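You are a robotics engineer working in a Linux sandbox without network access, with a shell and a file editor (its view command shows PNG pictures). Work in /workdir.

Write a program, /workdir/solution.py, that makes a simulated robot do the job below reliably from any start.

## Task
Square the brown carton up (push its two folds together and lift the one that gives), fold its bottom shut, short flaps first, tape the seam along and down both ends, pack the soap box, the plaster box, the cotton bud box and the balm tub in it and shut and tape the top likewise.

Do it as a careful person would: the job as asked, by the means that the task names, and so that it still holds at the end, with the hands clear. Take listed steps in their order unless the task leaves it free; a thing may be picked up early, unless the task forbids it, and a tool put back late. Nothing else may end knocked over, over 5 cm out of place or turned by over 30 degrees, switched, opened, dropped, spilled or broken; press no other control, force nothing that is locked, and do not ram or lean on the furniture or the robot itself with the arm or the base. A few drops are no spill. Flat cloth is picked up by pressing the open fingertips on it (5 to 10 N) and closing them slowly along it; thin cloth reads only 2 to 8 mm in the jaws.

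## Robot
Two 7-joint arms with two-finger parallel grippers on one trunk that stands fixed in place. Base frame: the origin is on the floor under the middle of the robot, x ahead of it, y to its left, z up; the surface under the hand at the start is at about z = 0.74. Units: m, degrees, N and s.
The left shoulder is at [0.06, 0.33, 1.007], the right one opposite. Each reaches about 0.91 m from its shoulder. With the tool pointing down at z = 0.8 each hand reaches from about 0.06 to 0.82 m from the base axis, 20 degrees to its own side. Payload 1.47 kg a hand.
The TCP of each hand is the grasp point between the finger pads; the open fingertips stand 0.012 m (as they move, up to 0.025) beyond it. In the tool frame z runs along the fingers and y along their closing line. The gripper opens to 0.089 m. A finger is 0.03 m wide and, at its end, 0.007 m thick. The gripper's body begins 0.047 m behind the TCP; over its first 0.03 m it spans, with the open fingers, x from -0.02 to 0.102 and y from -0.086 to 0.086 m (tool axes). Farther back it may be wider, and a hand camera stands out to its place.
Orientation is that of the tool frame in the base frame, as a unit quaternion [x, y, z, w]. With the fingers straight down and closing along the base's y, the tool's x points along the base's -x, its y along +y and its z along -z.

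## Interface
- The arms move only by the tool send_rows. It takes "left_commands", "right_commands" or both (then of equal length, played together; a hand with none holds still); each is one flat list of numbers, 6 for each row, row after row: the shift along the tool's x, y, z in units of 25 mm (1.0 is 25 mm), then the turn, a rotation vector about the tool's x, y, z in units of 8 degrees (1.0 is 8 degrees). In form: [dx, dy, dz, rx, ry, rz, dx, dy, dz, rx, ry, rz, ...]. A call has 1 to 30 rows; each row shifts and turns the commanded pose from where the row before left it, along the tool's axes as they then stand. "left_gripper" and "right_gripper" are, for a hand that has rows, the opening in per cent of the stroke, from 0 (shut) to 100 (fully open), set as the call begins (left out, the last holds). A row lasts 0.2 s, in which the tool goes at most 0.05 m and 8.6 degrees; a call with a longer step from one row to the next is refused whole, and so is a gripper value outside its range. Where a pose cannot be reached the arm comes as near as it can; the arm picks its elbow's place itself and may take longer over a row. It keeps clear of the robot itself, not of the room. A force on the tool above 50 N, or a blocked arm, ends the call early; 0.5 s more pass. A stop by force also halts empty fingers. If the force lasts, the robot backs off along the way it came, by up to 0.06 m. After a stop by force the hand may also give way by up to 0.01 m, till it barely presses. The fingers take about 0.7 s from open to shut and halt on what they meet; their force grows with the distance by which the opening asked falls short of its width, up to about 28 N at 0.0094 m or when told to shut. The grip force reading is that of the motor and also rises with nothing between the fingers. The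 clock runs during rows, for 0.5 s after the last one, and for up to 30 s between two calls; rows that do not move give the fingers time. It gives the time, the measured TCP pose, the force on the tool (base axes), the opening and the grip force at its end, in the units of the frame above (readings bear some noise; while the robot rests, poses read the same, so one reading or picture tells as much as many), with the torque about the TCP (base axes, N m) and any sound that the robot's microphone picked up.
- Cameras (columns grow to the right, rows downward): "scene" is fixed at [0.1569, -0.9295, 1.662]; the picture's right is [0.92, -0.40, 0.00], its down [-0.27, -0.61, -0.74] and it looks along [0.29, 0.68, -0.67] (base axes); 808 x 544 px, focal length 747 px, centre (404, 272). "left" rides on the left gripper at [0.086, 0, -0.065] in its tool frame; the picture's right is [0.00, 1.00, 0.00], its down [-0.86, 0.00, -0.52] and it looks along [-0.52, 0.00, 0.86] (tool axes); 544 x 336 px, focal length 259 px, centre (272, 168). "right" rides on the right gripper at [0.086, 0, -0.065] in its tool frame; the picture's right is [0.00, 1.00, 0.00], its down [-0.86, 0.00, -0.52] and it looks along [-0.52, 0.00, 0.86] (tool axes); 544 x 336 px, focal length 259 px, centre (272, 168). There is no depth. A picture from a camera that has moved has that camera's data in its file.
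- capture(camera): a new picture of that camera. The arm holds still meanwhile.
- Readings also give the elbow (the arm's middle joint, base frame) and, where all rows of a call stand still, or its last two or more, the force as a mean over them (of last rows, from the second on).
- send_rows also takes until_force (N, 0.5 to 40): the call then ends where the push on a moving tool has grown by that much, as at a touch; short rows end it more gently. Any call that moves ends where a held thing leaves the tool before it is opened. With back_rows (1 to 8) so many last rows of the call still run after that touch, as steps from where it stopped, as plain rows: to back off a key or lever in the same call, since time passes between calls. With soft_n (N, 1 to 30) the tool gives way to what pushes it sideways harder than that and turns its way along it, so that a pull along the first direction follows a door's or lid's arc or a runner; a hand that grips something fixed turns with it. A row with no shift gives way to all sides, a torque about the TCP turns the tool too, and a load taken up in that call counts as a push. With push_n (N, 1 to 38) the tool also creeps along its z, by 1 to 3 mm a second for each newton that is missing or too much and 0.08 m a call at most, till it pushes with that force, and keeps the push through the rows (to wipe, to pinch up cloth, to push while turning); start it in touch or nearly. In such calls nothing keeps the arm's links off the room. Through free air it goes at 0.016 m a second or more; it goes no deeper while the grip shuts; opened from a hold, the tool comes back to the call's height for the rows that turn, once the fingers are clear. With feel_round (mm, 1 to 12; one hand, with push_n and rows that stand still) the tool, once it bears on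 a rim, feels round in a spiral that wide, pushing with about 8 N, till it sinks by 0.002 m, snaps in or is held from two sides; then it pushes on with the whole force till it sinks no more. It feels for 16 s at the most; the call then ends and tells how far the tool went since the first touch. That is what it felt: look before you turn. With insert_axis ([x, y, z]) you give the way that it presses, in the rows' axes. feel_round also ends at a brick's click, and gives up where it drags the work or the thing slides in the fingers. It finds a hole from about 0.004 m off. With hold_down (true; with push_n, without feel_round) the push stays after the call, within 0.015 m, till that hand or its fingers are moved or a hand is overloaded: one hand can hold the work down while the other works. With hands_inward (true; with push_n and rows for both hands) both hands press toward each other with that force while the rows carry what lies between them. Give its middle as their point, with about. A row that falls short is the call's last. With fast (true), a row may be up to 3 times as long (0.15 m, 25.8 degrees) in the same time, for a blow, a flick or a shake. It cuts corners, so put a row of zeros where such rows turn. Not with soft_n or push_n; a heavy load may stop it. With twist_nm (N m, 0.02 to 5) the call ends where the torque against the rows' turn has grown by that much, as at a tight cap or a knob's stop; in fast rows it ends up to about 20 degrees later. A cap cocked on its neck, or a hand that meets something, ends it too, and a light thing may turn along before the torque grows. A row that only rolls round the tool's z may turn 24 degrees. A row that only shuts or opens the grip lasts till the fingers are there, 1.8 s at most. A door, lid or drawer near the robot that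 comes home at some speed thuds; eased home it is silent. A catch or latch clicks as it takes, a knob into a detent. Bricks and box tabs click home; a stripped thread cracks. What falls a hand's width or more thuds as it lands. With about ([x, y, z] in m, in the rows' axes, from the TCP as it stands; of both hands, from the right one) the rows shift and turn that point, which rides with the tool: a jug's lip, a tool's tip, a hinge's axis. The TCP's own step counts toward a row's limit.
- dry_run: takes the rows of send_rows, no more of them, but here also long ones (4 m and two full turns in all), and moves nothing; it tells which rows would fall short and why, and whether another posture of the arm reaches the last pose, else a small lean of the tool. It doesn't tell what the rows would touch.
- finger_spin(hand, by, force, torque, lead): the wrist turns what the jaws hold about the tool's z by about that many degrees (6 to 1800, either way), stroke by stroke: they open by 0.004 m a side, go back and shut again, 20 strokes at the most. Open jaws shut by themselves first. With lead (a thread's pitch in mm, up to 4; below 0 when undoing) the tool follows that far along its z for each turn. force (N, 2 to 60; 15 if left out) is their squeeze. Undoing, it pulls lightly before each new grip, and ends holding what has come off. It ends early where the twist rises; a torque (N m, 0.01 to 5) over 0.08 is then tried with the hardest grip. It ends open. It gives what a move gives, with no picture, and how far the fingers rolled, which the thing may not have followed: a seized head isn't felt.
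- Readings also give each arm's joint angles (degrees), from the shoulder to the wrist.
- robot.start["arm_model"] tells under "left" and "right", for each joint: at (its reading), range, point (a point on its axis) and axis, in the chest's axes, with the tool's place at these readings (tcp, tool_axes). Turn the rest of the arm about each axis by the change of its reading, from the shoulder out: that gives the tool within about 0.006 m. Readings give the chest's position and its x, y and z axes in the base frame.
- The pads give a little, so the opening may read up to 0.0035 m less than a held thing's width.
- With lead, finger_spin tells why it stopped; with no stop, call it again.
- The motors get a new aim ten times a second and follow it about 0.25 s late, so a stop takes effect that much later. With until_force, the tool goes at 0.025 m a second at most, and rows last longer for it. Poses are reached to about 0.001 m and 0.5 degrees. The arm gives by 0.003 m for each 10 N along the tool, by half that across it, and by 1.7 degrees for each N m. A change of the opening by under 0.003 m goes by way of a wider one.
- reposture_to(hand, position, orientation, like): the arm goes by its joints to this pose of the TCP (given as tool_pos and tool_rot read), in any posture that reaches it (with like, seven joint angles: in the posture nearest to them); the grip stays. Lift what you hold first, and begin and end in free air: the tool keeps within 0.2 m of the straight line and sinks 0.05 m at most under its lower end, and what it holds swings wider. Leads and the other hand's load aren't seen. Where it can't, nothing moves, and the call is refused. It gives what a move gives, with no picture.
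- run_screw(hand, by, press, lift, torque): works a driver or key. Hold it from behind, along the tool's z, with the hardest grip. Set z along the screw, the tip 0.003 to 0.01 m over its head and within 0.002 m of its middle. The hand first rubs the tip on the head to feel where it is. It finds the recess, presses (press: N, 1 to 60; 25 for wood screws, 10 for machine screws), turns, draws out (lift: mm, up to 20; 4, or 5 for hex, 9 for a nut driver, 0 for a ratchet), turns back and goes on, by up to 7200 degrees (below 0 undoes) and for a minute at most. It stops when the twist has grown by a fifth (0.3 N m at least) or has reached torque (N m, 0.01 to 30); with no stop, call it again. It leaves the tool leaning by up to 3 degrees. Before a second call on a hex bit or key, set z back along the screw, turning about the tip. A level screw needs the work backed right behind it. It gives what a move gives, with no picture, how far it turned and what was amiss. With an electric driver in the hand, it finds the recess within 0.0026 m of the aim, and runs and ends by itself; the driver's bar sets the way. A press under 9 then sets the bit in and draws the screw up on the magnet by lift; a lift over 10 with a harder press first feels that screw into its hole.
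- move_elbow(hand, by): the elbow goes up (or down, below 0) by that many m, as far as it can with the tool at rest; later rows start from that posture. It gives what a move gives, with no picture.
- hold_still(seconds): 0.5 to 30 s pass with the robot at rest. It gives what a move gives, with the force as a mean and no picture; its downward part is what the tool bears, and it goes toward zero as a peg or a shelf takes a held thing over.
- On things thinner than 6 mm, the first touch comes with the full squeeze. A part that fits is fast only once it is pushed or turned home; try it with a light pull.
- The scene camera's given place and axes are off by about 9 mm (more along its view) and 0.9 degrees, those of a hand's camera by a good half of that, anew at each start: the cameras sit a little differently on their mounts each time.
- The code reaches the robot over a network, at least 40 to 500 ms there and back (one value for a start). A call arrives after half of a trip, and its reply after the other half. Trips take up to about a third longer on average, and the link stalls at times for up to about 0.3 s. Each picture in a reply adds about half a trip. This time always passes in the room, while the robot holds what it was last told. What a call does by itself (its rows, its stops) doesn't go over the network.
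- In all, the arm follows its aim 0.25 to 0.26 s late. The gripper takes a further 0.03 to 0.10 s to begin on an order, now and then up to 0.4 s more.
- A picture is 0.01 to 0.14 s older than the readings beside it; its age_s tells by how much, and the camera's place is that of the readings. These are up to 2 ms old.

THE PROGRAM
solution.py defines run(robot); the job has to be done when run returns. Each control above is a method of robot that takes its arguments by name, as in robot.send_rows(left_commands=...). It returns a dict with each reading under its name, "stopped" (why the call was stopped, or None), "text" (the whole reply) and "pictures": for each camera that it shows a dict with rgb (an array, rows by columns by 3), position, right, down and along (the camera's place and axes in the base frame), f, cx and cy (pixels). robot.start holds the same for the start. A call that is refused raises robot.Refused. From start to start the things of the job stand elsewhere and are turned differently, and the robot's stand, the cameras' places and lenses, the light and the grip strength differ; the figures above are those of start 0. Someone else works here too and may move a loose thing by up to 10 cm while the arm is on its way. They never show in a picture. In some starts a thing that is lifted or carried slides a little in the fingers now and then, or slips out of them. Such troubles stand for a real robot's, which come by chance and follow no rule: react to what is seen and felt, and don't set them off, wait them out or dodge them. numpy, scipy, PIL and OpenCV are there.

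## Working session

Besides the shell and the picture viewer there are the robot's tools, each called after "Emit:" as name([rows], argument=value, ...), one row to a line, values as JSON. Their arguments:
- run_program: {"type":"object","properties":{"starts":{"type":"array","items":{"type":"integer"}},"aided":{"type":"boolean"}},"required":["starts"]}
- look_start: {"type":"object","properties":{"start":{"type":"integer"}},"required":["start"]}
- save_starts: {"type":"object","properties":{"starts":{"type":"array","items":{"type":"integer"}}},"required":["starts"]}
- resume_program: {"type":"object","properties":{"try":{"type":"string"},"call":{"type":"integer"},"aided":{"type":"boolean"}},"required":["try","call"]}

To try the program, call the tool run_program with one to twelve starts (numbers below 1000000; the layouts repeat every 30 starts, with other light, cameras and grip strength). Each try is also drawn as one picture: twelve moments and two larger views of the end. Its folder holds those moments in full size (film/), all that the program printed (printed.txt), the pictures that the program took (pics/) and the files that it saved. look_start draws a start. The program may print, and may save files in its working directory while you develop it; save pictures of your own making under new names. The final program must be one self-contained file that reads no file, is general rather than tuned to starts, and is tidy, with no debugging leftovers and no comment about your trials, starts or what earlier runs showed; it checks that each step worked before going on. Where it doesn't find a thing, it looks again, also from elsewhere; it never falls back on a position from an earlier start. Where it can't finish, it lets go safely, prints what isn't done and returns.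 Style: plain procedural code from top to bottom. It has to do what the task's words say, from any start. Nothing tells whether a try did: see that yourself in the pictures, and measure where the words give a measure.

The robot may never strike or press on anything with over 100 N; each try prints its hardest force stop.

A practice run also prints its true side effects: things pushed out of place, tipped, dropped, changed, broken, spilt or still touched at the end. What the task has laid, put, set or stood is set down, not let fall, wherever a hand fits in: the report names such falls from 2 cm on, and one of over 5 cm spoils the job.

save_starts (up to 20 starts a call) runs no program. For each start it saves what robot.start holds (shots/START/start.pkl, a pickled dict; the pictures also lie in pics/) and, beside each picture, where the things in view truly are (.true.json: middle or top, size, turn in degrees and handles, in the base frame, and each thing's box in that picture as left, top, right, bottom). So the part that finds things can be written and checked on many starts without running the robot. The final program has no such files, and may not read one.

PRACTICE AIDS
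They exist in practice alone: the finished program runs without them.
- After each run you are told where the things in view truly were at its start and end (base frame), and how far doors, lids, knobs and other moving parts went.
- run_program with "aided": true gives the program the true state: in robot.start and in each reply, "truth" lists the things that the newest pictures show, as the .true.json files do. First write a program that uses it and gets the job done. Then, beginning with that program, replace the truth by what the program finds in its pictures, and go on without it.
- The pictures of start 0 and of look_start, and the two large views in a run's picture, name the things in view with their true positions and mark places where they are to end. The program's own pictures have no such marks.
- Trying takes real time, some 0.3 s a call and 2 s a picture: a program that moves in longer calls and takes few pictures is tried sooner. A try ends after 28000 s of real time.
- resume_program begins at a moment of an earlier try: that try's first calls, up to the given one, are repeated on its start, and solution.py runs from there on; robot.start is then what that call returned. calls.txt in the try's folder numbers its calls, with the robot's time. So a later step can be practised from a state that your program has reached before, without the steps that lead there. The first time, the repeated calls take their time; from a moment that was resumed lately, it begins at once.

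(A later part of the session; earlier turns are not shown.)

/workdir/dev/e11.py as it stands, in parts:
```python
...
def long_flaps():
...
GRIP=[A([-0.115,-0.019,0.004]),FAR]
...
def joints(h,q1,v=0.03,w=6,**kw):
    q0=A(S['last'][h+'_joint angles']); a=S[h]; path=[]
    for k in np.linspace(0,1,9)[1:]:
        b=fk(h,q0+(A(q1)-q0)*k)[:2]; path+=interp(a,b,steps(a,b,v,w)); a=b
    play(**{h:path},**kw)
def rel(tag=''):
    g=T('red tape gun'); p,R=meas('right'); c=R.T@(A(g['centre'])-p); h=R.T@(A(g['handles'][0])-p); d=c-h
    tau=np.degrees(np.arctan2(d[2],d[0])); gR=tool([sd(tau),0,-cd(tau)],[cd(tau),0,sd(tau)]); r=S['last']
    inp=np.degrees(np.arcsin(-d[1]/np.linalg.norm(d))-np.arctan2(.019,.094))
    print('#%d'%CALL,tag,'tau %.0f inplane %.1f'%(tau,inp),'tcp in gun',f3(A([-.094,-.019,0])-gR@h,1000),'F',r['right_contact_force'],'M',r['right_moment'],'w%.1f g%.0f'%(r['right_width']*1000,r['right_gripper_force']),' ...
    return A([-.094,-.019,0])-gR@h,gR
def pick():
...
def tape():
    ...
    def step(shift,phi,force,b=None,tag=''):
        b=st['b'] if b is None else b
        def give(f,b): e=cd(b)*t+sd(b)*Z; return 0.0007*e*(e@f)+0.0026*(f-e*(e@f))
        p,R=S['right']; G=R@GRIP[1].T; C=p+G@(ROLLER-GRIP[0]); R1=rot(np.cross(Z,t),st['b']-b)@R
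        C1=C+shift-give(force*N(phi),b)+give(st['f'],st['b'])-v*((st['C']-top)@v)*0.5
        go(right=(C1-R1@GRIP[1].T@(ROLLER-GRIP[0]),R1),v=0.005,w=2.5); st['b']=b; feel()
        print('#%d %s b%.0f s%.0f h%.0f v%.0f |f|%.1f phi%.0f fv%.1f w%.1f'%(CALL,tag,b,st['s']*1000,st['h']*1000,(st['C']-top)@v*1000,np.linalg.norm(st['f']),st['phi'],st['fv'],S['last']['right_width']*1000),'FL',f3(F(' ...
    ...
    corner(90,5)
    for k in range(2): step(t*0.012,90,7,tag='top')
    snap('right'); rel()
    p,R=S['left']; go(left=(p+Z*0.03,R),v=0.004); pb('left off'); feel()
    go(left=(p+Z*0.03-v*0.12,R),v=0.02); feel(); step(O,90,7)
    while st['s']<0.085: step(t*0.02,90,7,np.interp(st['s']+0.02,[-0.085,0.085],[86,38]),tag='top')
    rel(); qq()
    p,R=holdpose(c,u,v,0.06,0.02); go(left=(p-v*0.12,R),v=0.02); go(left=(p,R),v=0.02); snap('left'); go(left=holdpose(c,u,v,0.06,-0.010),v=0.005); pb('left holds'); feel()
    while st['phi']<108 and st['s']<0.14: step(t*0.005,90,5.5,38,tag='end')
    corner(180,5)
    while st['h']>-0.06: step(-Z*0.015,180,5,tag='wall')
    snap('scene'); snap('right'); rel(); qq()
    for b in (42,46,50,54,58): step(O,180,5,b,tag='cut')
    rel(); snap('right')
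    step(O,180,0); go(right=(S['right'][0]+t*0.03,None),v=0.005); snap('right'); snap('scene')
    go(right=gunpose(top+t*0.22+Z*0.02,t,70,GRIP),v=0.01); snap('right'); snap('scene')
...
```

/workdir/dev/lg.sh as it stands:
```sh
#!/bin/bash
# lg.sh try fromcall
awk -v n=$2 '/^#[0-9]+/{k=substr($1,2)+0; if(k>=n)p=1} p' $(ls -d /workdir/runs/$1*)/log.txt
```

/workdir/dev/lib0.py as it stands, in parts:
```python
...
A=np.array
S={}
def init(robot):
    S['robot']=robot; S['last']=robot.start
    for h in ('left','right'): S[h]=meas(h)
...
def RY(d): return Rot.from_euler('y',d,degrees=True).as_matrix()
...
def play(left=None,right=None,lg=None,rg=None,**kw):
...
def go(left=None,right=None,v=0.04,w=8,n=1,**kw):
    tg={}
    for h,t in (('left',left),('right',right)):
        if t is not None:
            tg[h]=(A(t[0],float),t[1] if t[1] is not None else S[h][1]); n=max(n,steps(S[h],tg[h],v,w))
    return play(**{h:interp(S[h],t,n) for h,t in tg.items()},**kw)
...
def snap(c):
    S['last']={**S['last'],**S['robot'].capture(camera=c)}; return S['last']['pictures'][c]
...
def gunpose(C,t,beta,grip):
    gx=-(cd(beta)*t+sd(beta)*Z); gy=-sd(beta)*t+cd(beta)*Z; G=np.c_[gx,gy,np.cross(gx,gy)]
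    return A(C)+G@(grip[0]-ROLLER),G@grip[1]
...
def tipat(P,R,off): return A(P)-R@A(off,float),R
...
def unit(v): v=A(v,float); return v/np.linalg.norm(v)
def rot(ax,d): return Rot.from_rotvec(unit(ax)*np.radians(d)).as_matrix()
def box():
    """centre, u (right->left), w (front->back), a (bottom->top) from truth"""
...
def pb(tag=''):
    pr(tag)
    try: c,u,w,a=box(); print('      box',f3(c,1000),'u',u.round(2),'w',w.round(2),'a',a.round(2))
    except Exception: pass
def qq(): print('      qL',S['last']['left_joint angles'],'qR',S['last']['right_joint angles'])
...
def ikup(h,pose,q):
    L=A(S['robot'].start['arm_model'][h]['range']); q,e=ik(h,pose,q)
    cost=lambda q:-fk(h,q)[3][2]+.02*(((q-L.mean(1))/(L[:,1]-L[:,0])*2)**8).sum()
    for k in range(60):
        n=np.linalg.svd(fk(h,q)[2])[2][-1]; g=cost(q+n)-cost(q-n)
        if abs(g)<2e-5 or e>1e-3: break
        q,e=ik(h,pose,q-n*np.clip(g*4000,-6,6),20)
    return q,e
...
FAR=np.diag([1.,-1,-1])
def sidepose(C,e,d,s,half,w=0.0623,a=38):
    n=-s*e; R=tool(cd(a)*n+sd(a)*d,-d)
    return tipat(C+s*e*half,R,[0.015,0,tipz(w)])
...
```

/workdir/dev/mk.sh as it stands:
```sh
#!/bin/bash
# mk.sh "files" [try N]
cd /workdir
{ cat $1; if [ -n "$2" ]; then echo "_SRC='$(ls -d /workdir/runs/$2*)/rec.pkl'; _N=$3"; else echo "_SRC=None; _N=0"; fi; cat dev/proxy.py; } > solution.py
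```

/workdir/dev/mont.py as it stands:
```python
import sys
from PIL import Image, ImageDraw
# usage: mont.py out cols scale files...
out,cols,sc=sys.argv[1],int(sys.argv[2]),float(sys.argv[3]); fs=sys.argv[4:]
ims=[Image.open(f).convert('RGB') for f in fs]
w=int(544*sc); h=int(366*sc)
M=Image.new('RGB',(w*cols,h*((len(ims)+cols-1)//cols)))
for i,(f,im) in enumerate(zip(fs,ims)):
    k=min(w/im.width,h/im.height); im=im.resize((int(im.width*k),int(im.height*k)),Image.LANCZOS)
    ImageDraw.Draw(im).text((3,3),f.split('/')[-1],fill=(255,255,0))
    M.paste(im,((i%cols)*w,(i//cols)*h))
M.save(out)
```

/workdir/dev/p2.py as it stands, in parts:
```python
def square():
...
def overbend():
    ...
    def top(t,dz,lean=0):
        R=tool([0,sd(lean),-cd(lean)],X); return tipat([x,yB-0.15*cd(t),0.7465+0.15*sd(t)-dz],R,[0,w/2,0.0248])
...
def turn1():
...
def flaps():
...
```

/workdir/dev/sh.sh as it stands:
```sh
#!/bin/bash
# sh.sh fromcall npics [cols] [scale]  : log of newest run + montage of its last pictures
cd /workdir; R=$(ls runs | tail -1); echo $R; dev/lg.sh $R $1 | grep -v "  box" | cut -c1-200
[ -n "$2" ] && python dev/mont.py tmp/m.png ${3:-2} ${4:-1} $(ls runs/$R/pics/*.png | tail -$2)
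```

Emit:
resume_program(try="042_start5", call=91, aided=true)

```text
start 5: the program ran to its end; ended at 321 s after 67 calls; force stops 0; side effects: carton back bottom is still touched; carton front bottom is still touched; tape gun is still touched; picture: runs/043_start5/film.png
truly, at the start (base frame, m): brown carton middle [0.571, -0.005, 0.742], turned -90.0 degrees; soap box middle [0.524, 0.305, 0.761], turned -90.0 degrees; brown carton inside top [0.526, -0.005, 0.818], turned -90.0 degrees; plaster box middle [0.524, 0.215, 0.759], turned -90.0 degrees; cotton bud box middle [0.646, 0.305, 0.763], turned -90.0 degrees; balm tub middle [0.646, 0.215, 0.762], turned -90.0 degrees; brown carton back bottom flap middle [0.482, -0.155, 0.751], turned to 0.0 degrees (shut 90.0, open 0.0); brown carton right bottom flap middle [0.486, -0.19, 0.744], turned to -0.0 degrees (shut 90.0, open 0.0); brown carton front bottom flap middle [0.482, -0.005, 0.742], turned to 0.0 degrees (shut 90.0, open 0.0); brown carton left bottom flap middle [0.486, 0.03, 0.748], turned to 0.0 degrees (shut 90.0, open 0.0); brown carton back wall middle [0.571, -0.155, 0.751], turned to 178.0 degrees (shut 90.0, open 0.0); brown carton right wall middle [0.571, -0.19, 0.744], turned to 2.0 degrees (shut 90.0, open 0.0); goods board middle [0.586, 0.26, 0.744], turned -90.0 degrees; brown carton left wall middle [0.571, 0.03, 0.748], turned to 2.0 degrees (shut 90.0, open 0.0); brown carton back top flap middle [0.66, -0.155, 0.751], turned to 0.0 degrees (shut 90.0, open 0.0); brown carton right top flap middle [0.656, -0.19, 0.744], turned to -0.0 degrees (shut 90.0, open 0.0)
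truly, at the end (base frame, m): brown carton middle [0.437, -0.126, 0.866], turned -91.0 degrees; soap box middle [0.524, 0.305, 0.761], turned -90.0 degrees; brown carton inside top [0.514, -0.127, 0.911], turned -91.0 degrees; plaster box middle [0.524, 0.215, 0.759], turned -90.0 degrees; cotton bud box middle [0.646, 0.305, 0.763], turned -90.0 degrees; balm tub middle [0.646, 0.215, 0.762], turned -90.0 degrees; brown carton left bottom flap middle [0.513, -0.057, 0.913], turned to 90.0 degrees (shut 90.0, open 0.0); brown carton front bottom flap middle [0.475, -0.127, 0.917], turned to 90.3 degrees (shut 90.0, open 0.0); brown carton back bottom flap middle [0.552, -0.134, 0.917], turned to 90.3 degrees (shut 90.0, open 0.0); brown carton left wall middle [0.515, -0.019, 0.866], turned to 87.4 degrees (shut 90.0, open 0.0); brown carton back wall middle [0.59, -0.135, 0.866], turned to 92.6 degrees (shut 90.0, open 0.0); brown carton right bottom flap middle [0.514, -0.204, 0.913], turned to 90.0 degrees (shut 90.0, open 0.0); red tape gun middle [0.505, -0.354, 1.088], turned 88.0 degrees; brown carton right wall middle [0.512, -0.242, 0.866], turned to 87.4 degrees (shut 90.0, open 0.0); brown carton back top flap middle [0.589, -0.135, 0.778], turned to 2.6 degrees (shut 90.0, open 0.0); brown carton right top flap middle [0.512, -0.242, 0.781], turned to 0.0 degrees (shut 90.0, open 0.0)
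truly, parts that move: brown carton back bottom flap turns from 90 (shut) to 0 (open) degrees: 0 at the start, 0 to 90.3 on the way, 90.3 at the end; brown carton right bottom flap turns from 90 (shut) to 0 (open) degrees: -0 at the start, -0 to 141.1 on the way, 90 at the end; brown carton front bottom flap turns from 90 (shut) to 0 (open) degrees: 0 at the start, 0 to 90.3 on the way, 90.3 at the end; brown carton left bottom flap turns from 90 (shut) to 0 (open) degrees: 0 at the start, 0 to 143.6 on the way, 90 at the end; brown carton back wall turns from 90 (shut) to 0 (open) degrees: 178 at the start, 87.5 to 178 on the way, 92.6 at the end; brown carton right wall turns from 90 (shut) to 0 (open) degrees: 2 at the start, 2 to 92.5 on the way, 87.4 at the end; brown carton left wall turns from 90 (shut) to 0 (open) degrees: 2 at the start, 2 to 92.5 on the way, 87.4 at the end; brown carton back top flap turns from 90 (shut) to 0 (open) degrees: 0 at the start, 0 to 9.4 on the way, 2.6 at the end
```

```bash
cd /workdir; cat runs/043*/printed.txt | tail -4; dev/sh.sh 92 9 3 0.7
```

```text
043_start5
#92  b86 s-126 h-65 v1 |f|1.7 phi6 fv0.1 w22.0 FL -1,-1,10 C[0.437,-0.127,0.866] y-91 
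#93  b86 s-124 h-64 v1 |f|2.0 phi-5 fv0.2 w22.0 FL -1,-2,10 C[0.437,-0.127,0.866] y-91 
#94  b86 s-125 h-64 v-0 |f|2.6 phi0 fv0.2 w22.0 FL -1,-1,10 C[0.437,-0.127,0.866] y-91 
#95  b86 s-124 h-64 v0 |f|3.3 phi2 fv-0.2 w22.0 FL -1,-1,10 C[0.437,-0.127,0.866] y-91 
#96  b86 s-123 h-64 v0 |f|3.5 phi12 fv-0.2 w22.0 FL -1,-1,11 C[0.437,-0.127,0.866] y-91 
#97  b86 s-123 h-63 v-0 |f|4.2 phi10 fv0.2 w22.0 FL -1,-2,11 C[0.437,-0.127,0.866] y-91 
#98  b86 s-123 h-63 v0 |f|4.6 phi-4 fv0.3 w22.0 FL -1,-2,10 C[0.437,-0.127,0.866] y-91 
#99  b86 s-122 h-63 v-0 |f|5.0 phi9 fv0.1 w22.0 FL -2,-3,10 C[0.437,-0.127,0.866] y-91 
   (#100 : rip )
#100 wall b86 s-122 h-48 v-1 |f|5.2 phi-11 fv0.3 w22.0 FL -1,-1,10 C[0.437,-0.127,0.866] y-91 
   (#101 : rip )
#101 wall b86 s-122 h-34 v-0 |f|5.1 phi6 fv0.3 w22.0 FL -1,-2,11 C[0.437,-0.127,0.866] y-91 
   (#102 : rip )
#102 wall b86 s-122 h-17 v1 |f|4.6 phi3 fv0.1 w22.4 FL -1,-2,11 C[0.437,-0.127,0.866] y-91 
#103 wall b86 s-121 h-3 v1 |f|5.5 phi7 fv0.3 w22.4 FL -2,-2,10 C[0.437,-0.127,0.866] y-91 
   (#104 : rip )
#104 wall b86 s-117 h4 v1 |f|5.2 phi47 fv-0.1 w22.4 FL -1,-2,10 C[0.437,-0.127,0.866] y-91 
#105 arc b86 s-117 h4 v1 |f|4.0 phi37 fv-0.1 w22.4 FL -2,-2,11 C[0.437,-0.127,0.866] y-91 
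#106 arc b86 s-115 h8 v0 |f|4.0 phi42 fv-0.1 w22.4 FL -1,-1,9 C[0.437,-0.127,0.866] y-91 
#107 arc b86 s-114 h9 v-0 |f|4.8 phi48 fv-0.3 w22.4 FL -1,-2,11 C[0.437,-0.127,0.866] y-91 
#108 arc b86 s-110 h11 v-0 |f|6.1 phi70 fv0.0 w21.9 FL -1,-3,10 C[0.437,-0.127,0.866] y-91 
#109 arc b86 s-108 h12 v-1 |f|5.7 phi82 fv-0.1 w21.9 FL -1,-2,10 C[0.437,-0.127,0.866] y-91 
#110 top b86 s-95 h12 v-0 |f|1.6 phi86 fv0.2 w21.9 FL -1,-2,9 C[0.437,-0.127,0.866] y-91 
   (#111 : rip )
#111 top b86 s-86 h12 v-0 |f|10.8 phi83 fv0.2 w21.9 FL -1,-2,10 C[0.437,-0.127,0.866] y-91 
#112  tau 91 inplane -0.3 tcp in gun -119,-19,-0 F [-0.2, 2.2, 6.5] M [0.1, -0.06, 0.02] w21.9 g28 G 519,-8,1076 87.0 90 
   (stop: stopped in row 5 (left hand): the held thing left the tool; the commanded pose is now the measured one )
#115 left off t=256 L[500,-165,964] e[-1,-0,0] F[1,0,0] R[518,-34,1191] e[-0,-0,6] F[0,0,8] C[0.435,-0.127,0.866] y-91 t90 G[0.518,-0.008,1.075] y89 t90 bb:90 fb:90 lb:90 rb:90 W87.4 
#117  b86 s-85 h11 v-1 |f|9.0 phi90 fv0.4 w21.9 FL 1,1,-0 C[0.435,-0.127,0.866] y-91 
   (#118 : rip )
#118 top b80 s-66 h12 v-1 |f|6.9 phi85 fv0.4 w21.9 FL 0,-0,-0 C[0.434,-0.127,0.866] y-91 
   (#119 : rip )
#119 top b75 s-47 h12 v0 |f|7.7 phi85 fv-0.1 w21.9 FL -0,-0,0 C[0.434,-0.127,0.866] y-91 
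   (#120 : rip )
#120 top b70 s-29 h11 v1 |f|7.3 phi83 fv0.3 w21.9 FL -1,-0,1 C[0.434,-0.127,0.866] y-91 
   (#121 : rip )
#121 top b64 s-9 h11 v-1 |f|5.4 phi79 fv0.1 w21.9 FL -0,0,-0 C[0.434,-0.127,0.866] y-91 
   (#122 : rip )
#122 top b59 s7 h11 v1 |f|7.8 phi84 fv0.2 w21.9 FL 0,-1,1 C[0.434,-0.127,0.866] y-91 
   (#123 : rip )
#123 top b54 s28 h11 v-0 |f|5.9 phi92 fv-0.2 w21.9 FL 0,0,0 C[0.434,-0.127,0.866] y-91 
   (#124 : rip )
#124 top b48 s47 h11 v-1 |f|6.9 phi81 fv0.0 w21.9 FL -1,-1,0 C[0.434,-0.127,0.866] y-91 
   (#125 : rip )
#125 top b43 s64 h11 v-1 |f|7.2 phi87 fv-0.0 w21.9 FL -0,0,1 C[0.434,-0.127,0.866] y-91 
   (#126 : rip )
#126 top b38 s83 h10 v1 |f|6.7 phi83 fv0.2 w21.9 FL -0,0,-0 C[0.434,-0.127,0.866] y-91 
   (#127 : rip )
#127 top b38 s104 h10 v0 |f|6.1 phi85 fv-0.1 w21.9 FL -0,0,0 C[0.434,-0.127,0.866] y-91 
#127  tau 91 inplane -0.2 tcp in gun -118,-20,1 F [0.0, 0.3, 1.6] M [0.69, 0.01, 0.0] w21.9 g28 G 507,-319,1054 88.0 90 
      qL [38.1, 5.3, 20.3, 124.7, -73.9, 21.6, 90.7] qR [-17.7, 10.6, -20.5, 92.3, 47.7, 108.9, -33.0]
#131 left holds t=290 L[515,-70,943] e[2,-1,9] F[-2,3,12] R[504,-424,1110] e[1,0,3] F[0,1,2] C[0.435,-0.127,0.866] y-91 t90 G[0.508,-0.319,1.054] y88 t90 bb:90 fb:90 lb:90 rb:90 W87.4 
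#132 end b38 s109 h10 v0 |f|5.5 phi82 fv0.2 w21.9 FL -1,2,10 C[0.435,-0.127,0.866] y-91 
#133 end b38 s114 h10 v-1 |f|5.1 phi91 fv-0.0 w21.9 FL -1,3,12 C[0.436,-0.127,0.866] y-91 
#134 end b38 s124 h4 v-1 |f|0.7 phi121 fv0.1 w21.9 FL -0,1,11 C[0.436,-0.127,0.866] y-91 
#135 arc b38 s124 h-1 v-1 |f|1.0 phi127 fv0.0 w21.9 FL -0,2,11 C[0.436,-0.127,0.866] y-91 
#136 arc b38 s124 h-5 v0 |f|0.1 phi4 fv0.2 w21.9 FL -1,2,11 C[0.436,-0.127,0.866] y-91 
#137 arc b38 s129 h-10 v1 |f|0.8 phi116 fv-0.1 w21.9 FL 1,1,11 C[0.436,-0.127,0.866] y-91 
#138 arc b38 s130 h-15 v-0 |f|0.3 phi109 fv-0.0 w21.9 FL -2,1,10 C[0.436,-0.127,0.866] y-91 
#139 arc b38 s133 h-19 v-1 |f|0.2 phi83 fv0.2 w21.9 FL -1,1,11 C[0.436,-0.127,0.866] y-91 
#140 arc b38 s138 h-28 v0 |f|0.2 phi2 fv0.1 w21.9 FL -2,1,11 C[0.436,-0.127,0.866] y-91 
#141 wall b38 s131 h-38 v-1 |f|0.9 phi-34 fv-0.1 w21.9 FL -1,1,10 C[0.436,-0.127,0.866] y-91 
#142 wall b38 s124 h-48 v1 |f|1.2 phi152 fv-0.1 w21.9 FL -1,2,11 C[0.436,-0.127,0.866] y-91 
#143 wall b38 s123 h-61 v1 |f|2.9 phi170 fv0.2 w21.9 FL -2,1,11 C[0.436,-0.127,0.866] y-91 
#145  tau 91 inplane -1.9 tcp in gun -118,-19,0 F [0.2, -3.2, -4.0] M [-0.99, 0.04, -0.06] w21.9 g28 G 507,-334,983 88.0 90 
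      qL [28.2, 11.7, 8.1, 120.7, -88.2, 5.3, 90.8] qR [-17.2, 12.0, -20.4, 98.9, 44.9, 101.6, -39.0]
#146 cut b42 s120 h-57 v1 |f|3.9 phi188 fv0.3 w22.3 FL -0,1,10 C[0.436,-0.127,0.866] y-91 
   (#147 : snap )
#147 cut b46 s120 h-57 v-0 |f|5.0 phi171 fv0.5 w22.7 FL -1,1,10 C[0.436,-0.127,0.866] y-91 
#148 cut b50 s120 h-55 v1 |f|6.3 phi152 fv0.2 w22.7 FL -1,2,11 C[0.437,-0.127,0.866] y-91 
#149 cut b54 s119 h-50 v2 |f|7.8 phi144 fv0.6 w23.3 FL 1,2,10 C[0.437,-0.126,0.866] y-91 
#150 cut b58 s117 h-45 v1 |f|7.7 phi145 fv0.2 w23.5 FL -1,2,10 C[0.437,-0.126,0.866] y-91 
#150  tau 91 inplane -4.1 tcp in gun -119,-18,0 F [-0.3, -8.1, -0.6] M [-1.45, 0.05, -0.09] w23.5 g28 G 509,-282,1017 87.0 90 
#152  b58 s118 h-45 v-1 |f|3.2 phi174 fv1.1 w23.0 FL -2,3,12 C[0.437,-0.126,0.866] y-91 
```

View /workdir/tmp/m.png

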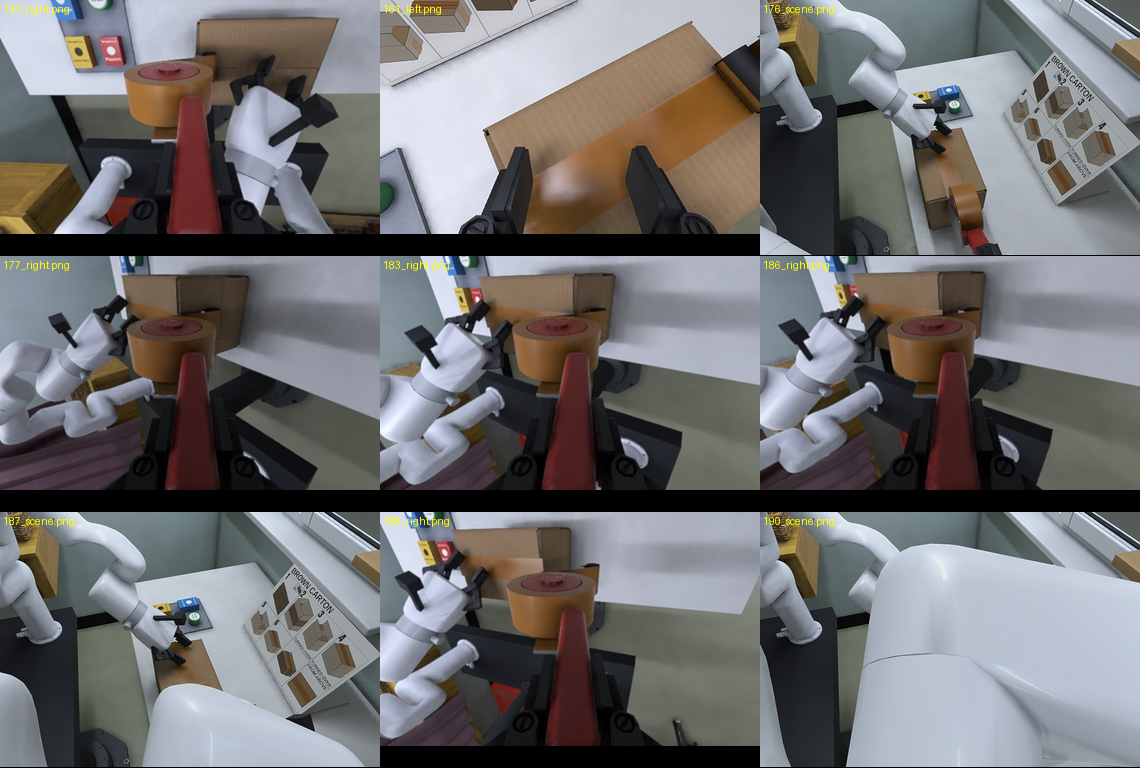

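```bash
cd /workdir
python - <<'E'
s=open('dev/e11.py').read()
i=s.index("    while st['phi']<108")
s=s[:i]+'''    hT=st['h']-r; sE=E
    def to(s,h,phi,f):
        G=S['right'][1]@GRIP[1].T; soft=G[:,1]*(G[:,1]@st['f'])*0.001
        step(t*(s-st['s'])+Z*(hT+h-st['h'])+r*N(phi)-soft,phi,f,38,tag='to%d'%phi)
    def true_h():
        G=S['right'][1]@GRIP[1].T; return st['h']+G[2,1]*(G[:,1]@st['f'])*0.001
    hT=true_h()-r
    for phi in (90,120,150,180): to(sE,0,phi,5)
    step(-Z*0.003,180,5)
    for k in range(3):
        if -st['f']@-t<4: step(O,180,5,tag='seek')
    while st['h']>-0.05: step(-Z*0.012,180,5,tag='wall')
    snap('right'); rel(); qq()
    for b in (42,46,50,54): step(O,180,5,b,tag='cut')
    rel(); snap('right')
    step(O,180,0); go(right=(S['right'][0]+t*0.03,None),v=0.005); snap('right')
    go(right=gunpose(top+t*0.20-Z*0.02,t,60,GRIP),v=0.01); snap('right')
    p,R=S['left']; go(left=(p+Z*0.03,R),v=0.005); go(left=(p+Z*0.08+u*0.1-v*0.03,R),v=0.03); pb('left off')
def putback():
    gc,G=S['gun0']; nose=A([0.152,-0.019,-0.029]); piv=A([-0.095,-0.019,-0.006])
    tau=np.degrees(np.arctan2(GRIP[1][0,2],-GRIP[1][2,2])); a0=60
    at=lambda a,h=0:tipat(gc+G@(nose+RY(a)@(piv-nose))+Z*h,G@RY(-a*(tau-a0)/a0)@FAR,[0,0,0.0245])
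    go(right=at(a0,0.10),v=0.02,w=5); go(right=at(a0,0.012),v=0.02); rel(); go(right=at(a0),v=0.005); rel('nose')
    for a,b in ((60,40),(40,20),(20,3)): play(right=[at(x) for x in np.linspace(a,b,9)[1:]],rg=21); rel('lay')
    go(right=at(0,-0.004),v=0.003,until_force=4); rel('down'); S['gun']=0
    go(right=S['right'],rg=60,n=4); go(right=(S['right'][0]+Z*0.15,None)); rel('free')
def quarter(a0,a1,dest,z,first):
    c,u,w,a=box(); e=unit(u*[1,1,0]); e*=np.sign(e[1])
    def sp(C,an,half,e=e): d=rot(e,an)@-Z; return dict(left=sidepose(C,e,d,1,half),right=sidepose(C,e,d,-1,half))
    if first:
        P=sp(c+Z*0.12,0,0.16); go(left=S['left'],right=S['right'],lg=70,rg=70)
        for h in ('left','right'): q,er=ikup(h,P[h],[15,15,0,120,75,55,-145]); joints(h,q); go(**{h:P[h]}); qq()
        go(**sp(c+Z*0.02,0,0.145),v=0.02); S['an']=0
    else: go(**sp(c+Z*0.02,S['an'],0.145),v=0.02)
    Q=[sp(c+Z*0.02,x,0.145) for x in np.linspace(S['an'],a0,14)[1:]]; play(left=[q['left'] for q in Q],right=[q['right'] for q in Q]); qq()
    go(**sp(c,a0,0.125),v=0.01); pb('beside'); go(**sp(c,a0,0.107),v=0.004); pb('press')
    C1=A([dest[0],dest[1],0.905]); go(**sp(A([c[0],c[1],0.905]),a0,0.107),v=0.015); pb('lift')
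    Q=[sp(A([c[0],c[1],0.905])*(1-k)+C1*k,a0+(a1-a0)*k,0.107,unit(e*(1-k)+Y*k)) for k in np.linspace(0,1,20)[1:]]; play(left=[q['left'] for q in Q],right=[q['right'] for q in Q]); pb('turn'); qq()
    C2=A([dest[0],dest[1],z]); go(**sp(C2+Z*0.006,a1,0.107,Y),v=0.01); go(**sp(C2,a1,0.107,Y),v=0.003); pb('set')
    go(**sp(C2,a1,0.14,Y),v=0.008); pb('free'); S['an']=a1; snap('left')
def run(robot):
    init(robot)
    square(); overbend(); turn1(); flaps(); long_flaps(); pick(); tape(); putback(); snap('scene')
    quarter(-45,45,(0.50,-0.135),0.8185,True); quarter(-45,45,(0.492,-0.135),0.7935,False); snap('scene')
'''
open('dev/e12.py','w').write(s)
E
dev/mk.sh "dev/lib0.py dev/p2.py dev/e12.py" 043 131
```

```text
(no output)
```

Emit:
resume_program(try="043_start5", call=131, aided=true)

```text
start 5: the program ran to its end; ended at 317 s after 26 calls; force stops 0; side effects: carton back bottom is still touched; carton front bottom is still touched; tape gun is still touched; picture: runs/044_start5/film.png
truly, at the start (base frame, m): brown carton middle [0.571, -0.005, 0.742], turned -90.0 degrees; soap box middle [0.524, 0.305, 0.761], turned -90.0 degrees; brown carton inside top [0.526, -0.005, 0.818], turned -90.0 degrees; plaster box middle [0.524, 0.215, 0.759], turned -90.0 degrees; cotton bud box middle [0.646, 0.305, 0.763], turned -90.0 degrees; balm tub middle [0.646, 0.215, 0.762], turned -90.0 degrees; brown carton back bottom flap middle [0.482, -0.155, 0.751], turned to 0.0 degrees (shut 90.0, open 0.0); brown carton right bottom flap middle [0.486, -0.19, 0.744], turned to -0.0 degrees (shut 90.0, open 0.0); brown carton front bottom flap middle [0.482, -0.005, 0.742], turned to 0.0 degrees (shut 90.0, open 0.0); brown carton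 left bottom flap middle [0.486, 0.03, 0.748], turned to 0.0 degrees (shut 90.0, open 0.0); brown carton back wall middle [0.571, -0.155, 0.751], turned to 178.0 degrees (shut 90.0, open 0.0); brown carton right wall middle [0.571, -0.19, 0.744], turned to 2.0 degrees (shut 90.0, open 0.0); goods board middle [0.586, 0.26, 0.744], turned -90.0 degrees; brown carton left wall middle [0.571, 0.03, 0.748], turned to 2.0 degrees (shut 90.0, open 0.0); brown carton back top flap middle [0.66, -0.155, 0.751], turned to 0.0 degrees (shut 90.0, open 0.0); brown carton right top flap middle [0.656, -0.19, 0.744], turned to -0.0 degrees (shut 90.0, open 0.0)
truly, at the end (base frame, m): brown carton middle [0.437, -0.125, 0.866], turned -91.0 degrees; soap box middle [0.524, 0.305, 0.761], turned -90.0 degrees; brown carton inside top [0.514, -0.126, 0.911], turned -91.0 degrees; cotton bud box middle [0.646, 0.305, 0.763], turned -90.0 degrees; balm tub middle [0.646, 0.215, 0.762], turned -90.0 degrees; brown carton front bottom flap middle [0.476, -0.126, 0.917], turned to 90.3 degrees (shut 90.0, open 0.0); brown carton back bottom flap middle [0.553, -0.133, 0.917], turned to 90.3 degrees (shut 90.0, open 0.0); brown carton back wall middle [0.591, -0.134, 0.866], turned to 92.6 degrees (shut 90.0, open 0.0); brown carton right bottom flap middle [0.514, -0.203, 0.913], turned to 90.0 degrees (shut 90.0, open 0.0); red tape gun middle [0.505, -0.324, 1.053], turned 87.0 degrees; brown carton right wall middle [0.512, -0.241, 0.866], turned to 87.4 degrees (shut 90.0, open 0.0); brown carton back top flap middle [0.589, -0.134, 0.778], turned to 3.4 degrees (shut 90.0, open 0.0); brown carton front top flap middle [0.436, -0.125, 0.778], turned to -1.4 degrees (shut 90.0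, open 0.0); brown carton right top flap middle [0.512, -0.241, 0.781], turned to 0.0 degrees (shut 90.0, open 0.0); goods board middle [0.586, 0.26, 0.744], turned -90.0 degrees; leaflet middle [0.927, -0.066, 0.873], turned -91.0 degrees
truly, parts that move: brown carton back bottom flap turns from 90 (shut) to 0 (open) degrees: 0 at the start, 0 to 90.3 on the way, 90.3 at the end; brown carton right bottom flap turns from 90 (shut) to 0 (open) degrees: -0 at the start, -0 to 90 on the way, 90 at the end; brown carton front bottom flap turns from 90 (shut) to 0 (open) degrees: 0 at the start, 0 to 90.3 on the way, 90.3 at the end; brown carton left bottom flap turns from 90 (shut) to 0 (open) degrees: 0 at the start, 0 to 90 on the way, 90 at the end; brown carton back wall turns from 90 (shut) to 0 (open) degrees: 178 at the start, 92.6 to 178 on the way, 92.6 at the end; brown carton right wall turns from 90 (shut) to 0 (open) degrees: 2 at the start, 2 to 87.4 on the way, 87.4 at the end; brown carton left wall turns from 90 (shut) to 0 (open) degrees: 2 at the start, 2 to 87.4 on the way, 87.4 at the end; brown carton back top flap turns from 90 (shut) to 0 (open) degrees: 0 at the start, 0 to 3.4 on the way, 3.4 at the end
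Traceback (most recent call last):
  File "solution.py", line 412, in run
    try: _run(_Proxy(robot,_SRC,_N))
         ~~~~^^^^^^^^^^^^^^^^^^^^^^^
  File "solution.py", line 377, in run
    square(); overbend(); turn1(); flaps(); long_flaps(); pick(); tape(); putback(); snap('scene')
                                                                  ~~~~^^
  File "solution.py", line 346, in tape
    while st['h']>-0.05: step(-Z*0.012,180,5,tag='wall')
                         ~~~~^^^^^^^^^^^^^^^^^^^^^^^^^^^
  File "solution.py", line 315, in step
    go(right=(C1-R1@GRIP[1].T@(ROLLER-GRIP[0]),R1),v=0.005,w=2.5); st['b']=b; feel()
                                                                              ~~~~^^
  File "solution.py", line 309, in feel
    assert np.linalg.norm(f)<16
           ^^^^^^^^^^^^^^^^^^^^
AssertionError
```

```bash
cd /workdir; cat runs/044*/printed.txt | tail -4; dev/sh.sh 132 8 3 0.7
```

```text
    assert np.linalg.norm(f)<16
           ^^^^^^^^^^^^^^^^^^^^
AssertionError

044_start5
#132 to90 b38 s122 h3 v-1 |f|0.5 phi135 fv0.0 w21.9 FL -2,2,12 C[0.436,-0.127,0.866] y-91 
#133 to120 b38 s118 h9 v-0 |f|0.3 phi92 fv-0.0 w21.9 FL -2,2,12 C[0.436,-0.127,0.866] y-91 
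#134 to150 b38 s120 h7 v-1 |f|0.7 phi118 fv0.0 w21.9 FL -1,2,11 C[0.436,-0.127,0.866] y-91 
#135 to180 b38 s119 h7 v-0 |f|0.9 phi144 fv-0.0 w21.9 FL -1,1,10 C[0.436,-0.127,0.866] y-91 
#136  b38 s118 h8 v-0 |f|5.0 phi156 fv-0.4 w21.9 FL 1,1,10 C[0.436,-0.127,0.866] y-91 
#137 wall b38 s117 h7 v1 |f|15.1 phi134 fv-0.7 w21.9 FL 0,3,12 C[0.437,-0.126,0.866] y-91 
#138 wall b38 s117 h7 v1 |f|12.9 phi139 fv-0.3 w21.9 FL -0,2,11 C[0.437,-0.126,0.866] y-91 
#139 wall b38 s117 h7 v1 |f|14.2 phi138 fv-0.4 w21.9 FL 0,3,10 C[0.437,-0.126,0.866] y-91 
#140 wall b38 s116 h7 v1 |f|13.9 phi140 fv-0.1 w21.9 FL 0,2,11 C[0.437,-0.126,0.866] y-91 
#141 wall b38 s116 h7 v1 |f|15.3 phi139 fv0.1 w21.9 FL -0,3,10 C[0.437,-0.126,0.866] y-91 
#142 wall b38 s116 h7 v1 |f|13.7 phi140 fv0.4 w21.9 FL -1,3,11 C[0.437,-0.126,0.866] y-91 
#143 wall b38 s116 h7 v1 |f|14.1 phi139 fv0.5 w21.9 FL -1,4,11 C[0.437,-0.126,0.866] y-91 
#144 wall b38 s116 h7 v1 |f|14.9 phi139 fv0.6 w21.9 FL -1,3,11 C[0.437,-0.126,0.866] y-91 
#145 wall b38 s116 h7 v1 |f|13.8 phi141 fv0.9 w21.9 FL -1,3,12 C[0.437,-0.125,0.866] y-91 
#146 wall b38 s116 h7 v1 |f|14.8 phi139 fv0.9 w21.9 FL -0,4,11 C[0.437,-0.125,0.866] y-91 
#147 wall b38 s116 h7 v1 |f|15.9 phi140 fv0.7 w21.9 FL -1,3,12 C[0.437,-0.125,0.866] y-91 
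#148 wall b38 s116 h7 v-1 |f|13.3 phi140 fv0.6 w21.9 FL -1,4,12 C[0.437,-0.125,0.866] y-91 
#149 wall b38 s115 h8 v-1 |f|13.6 phi140 fv0.5 w21.9 FL -1,4,11 C[0.437,-0.125,0.866] y-91 
#150 wall b38 s116 h7 v-1 |f|14.2 phi139 fv0.2 w21.9 FL -1,3,11 C[0.437,-0.125,0.866] y-91 
#151 wall b38 s115 h7 v-1 |f|15.8 phi138 fv-0.0 w21.9 FL -1,3,10 C[0.437,-0.125,0.866] y-91 
#152 wall b38 s115 h8 v-0 |f|14.0 phi141 fv0.2 w21.9 FL -0,4,12 C[0.437,-0.125,0.866] y-91 
#153 wall b38 s115 h7 v-1 |f|14.3 phi141 fv0.3 w21.9 FL -0,3,12 C[0.437,-0.125,0.866] y-91 
#154 wall b38 s115 h8 v-1 |f|15.1 phi138 fv0.1 w21.9 FL 0,4,12 C[0.437,-0.125,0.866] y-91 
#155 wall b38 s115 h8 v-0 |f|13.3 phi140 fv0.0 w21.9 FL -0,4,12 C[0.437,-0.125,0.866] y-91 
#156 wall b38 s115 h7 v-0 |f|14.4 phi139 fv-0.2 w21.9 FL 1,3,11 C[0.437,-0.125,0.866] y-91 ls: cannot access 'runs/044_start5/pics/*.png': No such file or directory
Traceback (most recent call last):
AttributeError: '_idat' object has no attribute 'fileno'

During handling of the above exception, another exception occurred:

Traceback (most recent call last):
  File "/workdir/dev/mont.py", line 12, in <module>
    M.save(out)
    ~~~~~~^^^^^
ValueError: cannot write empty image
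```

View /workdir/tmp/m.png

```bash
cd /workdir
python - <<'E'
s=open('dev/e12.py').read()
i=s.index("    hT=st['h']-r; sE=E"); j=s.index("    while st['h']>-0.05: step(-Z*0.012")
s=s[:i]+'''    while st['f'][2]>2.5 and st['s']<0.14: step(t*0.004,90,5.5,38,tag='end')
    step(t*0.003-Z*0.012,180,0,tag='past')
    for k in range(4):
        if st['f']@t<4.2: step(O,180,5,tag='seek')
'''+s[j:].replace("while st['h']>-0.05: step(-Z*0.012,180,5,tag='wall')","for k in range(4): step(-Z*0.0125,180,5,tag='wall')")
open('dev/e12.py','w').write(s)
E
sed -i 's/^\[ -n "\$2" \] && python/[ -n "$2" ] \&\& ls runs\/$R\/pics\/*.png >\/dev\/null 2>\&1 \&\& python/' dev/sh.sh
dev/mk.sh "dev/lib0.py dev/p2.py dev/e12.py" 043 131
```

```text
(no output)
```

Emit:
resume_program(try="043_start5", call=131, aided=true)

```text
start 5: the program ran to its end; ended at 401 s after 62 calls; force stops 0; side effects: none; picture: runs/045_start5/film.png
truly, at the start (base frame, m): brown carton middle [0.571, -0.005, 0.742], turned -90.0 degrees; soap box middle [0.524, 0.305, 0.761], turned -90.0 degrees; brown carton inside top [0.526, -0.005, 0.818], turned -90.0 degrees; plaster box middle [0.524, 0.215, 0.759], turned -90.0 degrees; cotton bud box middle [0.646, 0.305, 0.763], turned -90.0 degrees; balm tub middle [0.646, 0.215, 0.762], turned -90.0 degrees; brown carton back bottom flap middle [0.482, -0.155, 0.751], turned to 0.0 degrees (shut 90.0, open 0.0); brown carton right bottom flap middle [0.486, -0.19, 0.744], turned to -0.0 degrees (shut 90.0, open 0.0); brown carton front bottom flap middle [0.482, -0.005, 0.742], turned to 0.0 degrees (shut 90.0, open 0.0); brown carton left bottom flap middle [0.486, 0.03, 0.748], turned to 0.0 degrees (shut 90.0, open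 0.0); brown carton back wall middle [0.571, -0.155, 0.751], turned to 178.0 degrees (shut 90.0, open 0.0); brown carton right wall middle [0.571, -0.19, 0.744], turned to 2.0 degrees (shut 90.0, open 0.0); goods board middle [0.586, 0.26, 0.744], turned -90.0 degrees; brown carton left wall middle [0.571, 0.03, 0.748], turned to 2.0 degrees (shut 90.0, open 0.0); brown carton back top flap middle [0.66, -0.155, 0.751], turned to 0.0 degrees (shut 90.0, open 0.0); brown carton right top flap middle [0.656, -0.19, 0.744], turned to -0.0 degrees (shut 90.0, open 0.0)
truly, at the end (base frame, m): brown carton middle [0.57, -0.133, 0.792], turned -91.0 degrees; soap box middle [0.524, 0.305, 0.761], turned -90.0 degrees; brown carton inside top [0.493, -0.131, 0.748], turned -91.0 degrees; plaster box middle [0.524, 0.215, 0.759], turned -90.0 degrees; cotton bud box middle [0.646, 0.305, 0.763], turned -90.0 degrees; balm tub middle [0.646, 0.215, 0.762], turned -90.0 degrees; brown carton left wall middle [0.495, -0.023, 0.792], turned to 87.5 degrees (shut 90.0, open 0.0); brown carton right wall middle [0.491, -0.246, 0.792], turned to 87.5 degrees (shut 90.0, open 0.0); brown carton left top flap middle [0.495, -0.023, 0.877], turned to -0.0 degrees (shut 90.0, open 0.0); brown carton right top flap middle [0.492, -0.246, 0.877], turned to 0.0 degrees (shut 90.0, open 0.0); brown carton left bottom flap middle [0.496, -0.061, 0.746], turned to 89.9 degrees (shut 90.0, open 0.0); brown carton right bottom flap middle [0.491, -0.208, 0.746], turned to 89.9 degrees (shut 90.0, open 0.0); brown carton front bottom flap middle [0.532, -0.132, 0.742], turned to 90.2 degrees (shut 90.0, open 0.0); brown carton back bottom flap middle [0.455, -0.137, 0.742], turned to 90.1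 degrees (shut 90.0, open 0.0); brown carton back wall middle [0.416, -0.137, 0.792], turned to 92.5 degrees (shut 90.0, open 0.0); brown carton front top flap middle [0.57, -0.133, 0.881], turned to 0.4 degrees (shut 90.0, open 0.0)
truly, parts that move: brown carton back bottom flap turns from 90 (shut) to 0 (open) degrees: 0 at the start, 0 to 90.3 on the way, 90.1 at the end; brown carton right bottom flap turns from 90 (shut) to 0 (open) degrees: -0 at the start, -0 to 90 on the way, 89.9 at the end; brown carton front bottom flap turns from 90 (shut) to 0 (open) degrees: 0 at the start, 0 to 90.3 on the way, 90.2 at the end; brown carton left bottom flap turns from 90 (shut) to 0 (open) degrees: 0 at the start, 0 to 90 on the way, 89.9 at the end; brown carton back wall turns from 90 (shut) to 0 (open) degrees: 178 at the start, 92.5 to 178 on the way, 92.5 at the end; brown carton right wall turns from 90 (shut) to 0 (open) degrees: 2 at the start, 2 to 87.5 on the way, 87.5 at the end; brown carton left wall turns from 90 (shut) to 0 (open) degrees: 2 at the start, 2 to 87.5 on the way, 87.5 at the end; brown carton back top flap turns from 90 (shut) to 0 (open) degrees: 0 at the start, 0 to 2.9 on the way, 1.2 at the end
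```

```bash
cd /workdir; cat runs/045*/printed.txt | tail -4; dev/sh.sh 132 8 3 0.7
```

```text
045_start5
#132 end b38 s108 h10 v-0 |f|4.9 phi79 fv0.2 w21.9 FL -2,2,12 C[0.435,-0.127,0.866] y-91 
#133 end b38 s112 h10 v-0 |f|4.9 phi81 fv0.1 w21.9 FL -2,2,11 C[0.436,-0.127,0.866] y-91 
#134 end b38 s123 h0 v-1 |f|1.3 phi180 fv0.0 w21.9 FL -1,1,12 C[0.436,-0.127,0.866] y-91 
#135 past b38 s126 h-11 v0 |f|0.2 phi106 fv0.1 w21.9 FL -1,2,11 C[0.436,-0.127,0.866] y-91 
#136 seek b38 s124 h-9 v0 |f|2.7 phi165 fv0.1 w21.9 FL -1,2,12 C[0.436,-0.127,0.866] y-91 
#137 seek b38 s122 h-6 v1 |f|3.6 phi183 fv-0.1 w21.9 FL -1,1,11 C[0.436,-0.127,0.866] y-91 
   (#138 : rip )
#138 seek b38 s121 h-6 v0 |f|4.3 phi181 fv0.1 w22.1 FL -2,1,11 C[0.436,-0.127,0.866] y-91 
   (#139 : rip )
#139 wall b38 s120 h-17 v-0 |f|4.5 phi177 fv0.2 w22.1 FL -1,1,11 C[0.436,-0.127,0.866] y-91 
#140 wall b38 s120 h-29 v1 |f|4.9 phi173 fv-0.1 w22.1 FL -1,1,11 C[0.436,-0.127,0.866] y-91 
   (#141 : rip )
#141 wall b38 s118 h-42 v0 |f|4.7 phi180 fv0.3 w22.7 FL -1,2,11 C[0.436,-0.127,0.866] y-91 
#142 wall b38 s118 h-53 v1 |f|5.6 phi170 fv0.1 w22.7 FL -0,2,11 C[0.436,-0.127,0.866] y-91 
#143  tau 91 inplane -2.5 tcp in gun -119,-18,0 F [-0.1, -5.1, -2.8] M [-1.42, 0.08, -0.08] w22.7 g28 G 507,-327,991 88.0 90 
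      qL [28.2, 11.7, 8.1, 120.7, -88.2, 5.3, 90.8] qR [-16.1, 9.4, -20.0, 99.8, 43.9, 100.5, -36.9]
#144 cut b42 s117 h-51 v-1 |f|4.4 phi178 fv-0.0 w23.4 FL 1,1,10 C[0.436,-0.127,0.866] y-91 
   (#145 : snap )
#145 cut b46 s116 h-49 v-0 |f|4.4 phi172 fv0.1 w23.9 FL 1,1,10 C[0.437,-0.127,0.866] y-91 
#146 cut b50 s115 h-47 v0 |f|5.0 phi169 fv-0.1 w24.0 FL -0,2,10 C[0.437,-0.127,0.866] y-91 
#147 cut b54 s115 h-45 v0 |f|6.0 phi155 fv0.3 w24.0 FL -1,2,10 C[0.437,-0.127,0.866] y-91 
#147  tau 91 inplane -4.9 tcp in gun -119,-18,1 F [-2.0, -6.6, -2.3] M [-1.38, 0.05, -0.13] w24.0 g28 G 509,-290,1014 88.0 90 
#149  b54 s118 h-47 v0 |f|4.1 phi161 fv0.7 w23.6 FL -1,3,11 C[0.437,-0.127,0.866] y-91 
#155 left off t=321 L[489,31,1016] e[2,-1,2] F[0,0,1] R[503,-433,1139] e[0,1,-0] F[-0,1,-5] C[0.435,-0.127,0.866] y-91 t90 G[0.506,-0.36,1.043] y88 t90 bb:90 bt:1 fb:90 lb:90 rb:90 W87.4 
#157  tau 91 inplane -1.3 tcp in gun -120,-19,0 F [-1.0, -0.1, -3.6] M [-0.08, 0.29, -0.02] w22.0 g27 G 736,-413,895 7.0 61 
#158 nose tau 91 inplane -1.4 tcp in gun -119,-19,0 F [-0.3, -0.1, -4.0] M [-0.13, 0.29, -0.03] w22.0 g27 G 735,-413,882 7.0 61 
#159 lay tau 61 inplane -1.4 tcp in gun -119,-19,9 F [-0.9, 0.5, -2.6] M [-0.11, 0.04, 0.0] w22.0 g16 G 695,-420,856 7.0 40 
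#160 lay tau 31 inplane -1.2 tcp in gun -112,-19,16 F [0.4, -1.0, -1.9] M [-0.13, 0.04, 0.01] w22.0 g13 G 665,-423,816 8.0 20 
#161 lay tau 5 inplane -1.1 tcp in gun -106,-19,20 F [0.6, 0.5, -0.5] M [-0.13, -0.22, 0.02] w22.0 g13 G 651,-425,775 8.0 3 
#163 down tau 1 inplane -0.9 tcp in gun -104,-19,20 F [0.4, -0.1, -1.9] M [-0.05, 0.01, 0.03] w22.0 g14 G 650,-425,769 8.0 0 
#165 free tau 0 inplane -0.9 tcp in gun -104,-21,167 F [-0.5, -0.3, -0.7] M [0.01, -0.02, 0.0] w53.6 g0 G 650,-425,769 8.0 0 
      qL [42.1, 6.5, -29.3, 118.9, 64.4, 63.2, -114.3] qR [-1.2, 8.6, -14.0, 111.9, 2.2, 59.5, -24.1]
      qL [42.1, 6.5, -29.3, 118.9, 64.4, 63.2, -114.3] qR [-13.0, 5.2, -9.1, 117.5, 48.9, 84.6, -127.6]
      qL [100.5, 47.7, -84.0, 141.1, 130.7, 77.7, -175.0] qR [-106.1, 65.6, 83.5, 149.7, -3.1, 17.0, -139.0]
#174 beside t=365 L[516,20,866] e[-1,0,-1] F[-0,-0,1] R[506,-281,865] e[0,1,-2] F[0,0,-1] C[0.435,-0.127,0.866] y-91 t90 bb:90 bt:1 fb:90 lb:90 rb:90 W87.4 
#175 press t=366 L[515,8,866] e[-1,6,-1] F[-0,8,-1] R[508,-270,867] e[2,-6,0] F[0,-7,-0] C[0.436,-0.127,0.867] y-90 t90 bb:90 bt:1 fb:90 lb:90 rb:90 W87.4 
#176 lift t=368 L[515,8,904] e[-0,6,-2] F[0,9,-1] R[508,-269,906] e[2,-6,1] F[-1,-8,-0] C[0.436,-0.127,0.906] y-90 t90 bb:90 bt:1 fb:90 lb:90 rb:90 W87.4 
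#177 turn t=372 L[501,3,906] e[0,5,-0] F[-2,9,1] R[501,-274,905] e[0,-6,-1] F[0,-9,-1] C[0.502,-0.134,0.981] y-90 t179 bb:90 bt:1 fb:90 lb:90 rb:90 W87.4 
      qL [61.4, 54.1, -66.9, 98.7, 94.3, 117.6, -87.6] qR [-62.1, 51.1, 61.0, 100.3, 11.0, 86.6, -68.6]
#179 set t=376 L[502,4,820] e[2,6,1] F[-2,10,1] R[503,-273,820] e[2,-6,1] F[2,-9,4] C[0.503,-0.133,0.897] y-90 t179 G[0.65,-0.425,0.769] y8 t0 bb:90 bt:1 fb:90 lb:90 rb:90 W87.4 
   (stop: stopped in row 3 (right hand): the held thing left the tool; the commanded pose is now the measured one )
#181 free t=379 L[500,30,819] e[-1,-1,-0] F[-1,0,0] R[501,-301,818] e[-0,-0,-1] F[0,-1,0] C[0.501,-0.132,0.895] y-89 t180 G[0.65,-0.425,0.769] y8 t0 bb:90 bt:1 fb:90 lb:90 rb:90 W87.4 
      qL [104.2, 60.7, -79.1, 145.5, 145.1, 82.0, -171.3] qR [-102.3, 70.0, 74.9, 146.3, -7.9, 18.7, -143.8]
#185 beside t=385 L[498,15,820] e[0,-0,1] F[-1,1,-0] R[502,-286,820] e[-1,-1,1] F[-1,-0,0] C[0.501,-0.132,0.895] y-89 t180 bb:90 bt:1 fb:90 lb:90 rb:90 W87.4 
#186 press t=387 L[499,4,819] e[1,7,0] F[2,8,2] R[504,-274,818] e[1,-6,-1] F[-2,-8,1] C[0.503,-0.132,0.896] y-89 t180 bb:90 bt:1 fb:90 lb:90 rb:90 W87.4 
#187 lift t=389 L[498,5,906] e[1,7,0] F[0,10,0] R[502,-272,905] e[-1,-5,-0] F[-2,-11,-2] C[0.502,-0.131,0.982] y-90 t180 bb:90 fb:90 lb:90 rb:90 W87.4 
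#188 turn t=394 L[496,4,905] e[3,6,-1] F[2,11,-2] R[493,-273,905] e[0,-5,-1] F[-2,-11,1] C[0.572,-0.132,0.903] y-91 t90 bb:90 bt:1 fb:90 lb:90 rb:90 W87.5 
      qL [63.2, 54.1, -68.3, 100.7, 94.7, 117.6, -87.5] qR [-63.8, 51.7, 62.7, 102.0, 9.9, 86.2, -68.4]
#190 set t=398 L[496,4,795] e[3,6,1] F[0,12,3] R[493,-273,794] e[0,-5,-1] F[-1,-11,-0] C[0.572,-0.132,0.793] y-91 t90 bb:90 bt:1 fb:90 lb:90 rb:90 W87.5 
#191 free t=400 L[492,30,793] e[-0,-1,-1] F[-0,-0,0] R[493,-300,793] e[0,0,-1] F[0,-0,1] C[0.57,-0.133,0.792] y-91 t90 bb:90 bt:1 fb:90 lb:90 rb:90 W87.5 
```

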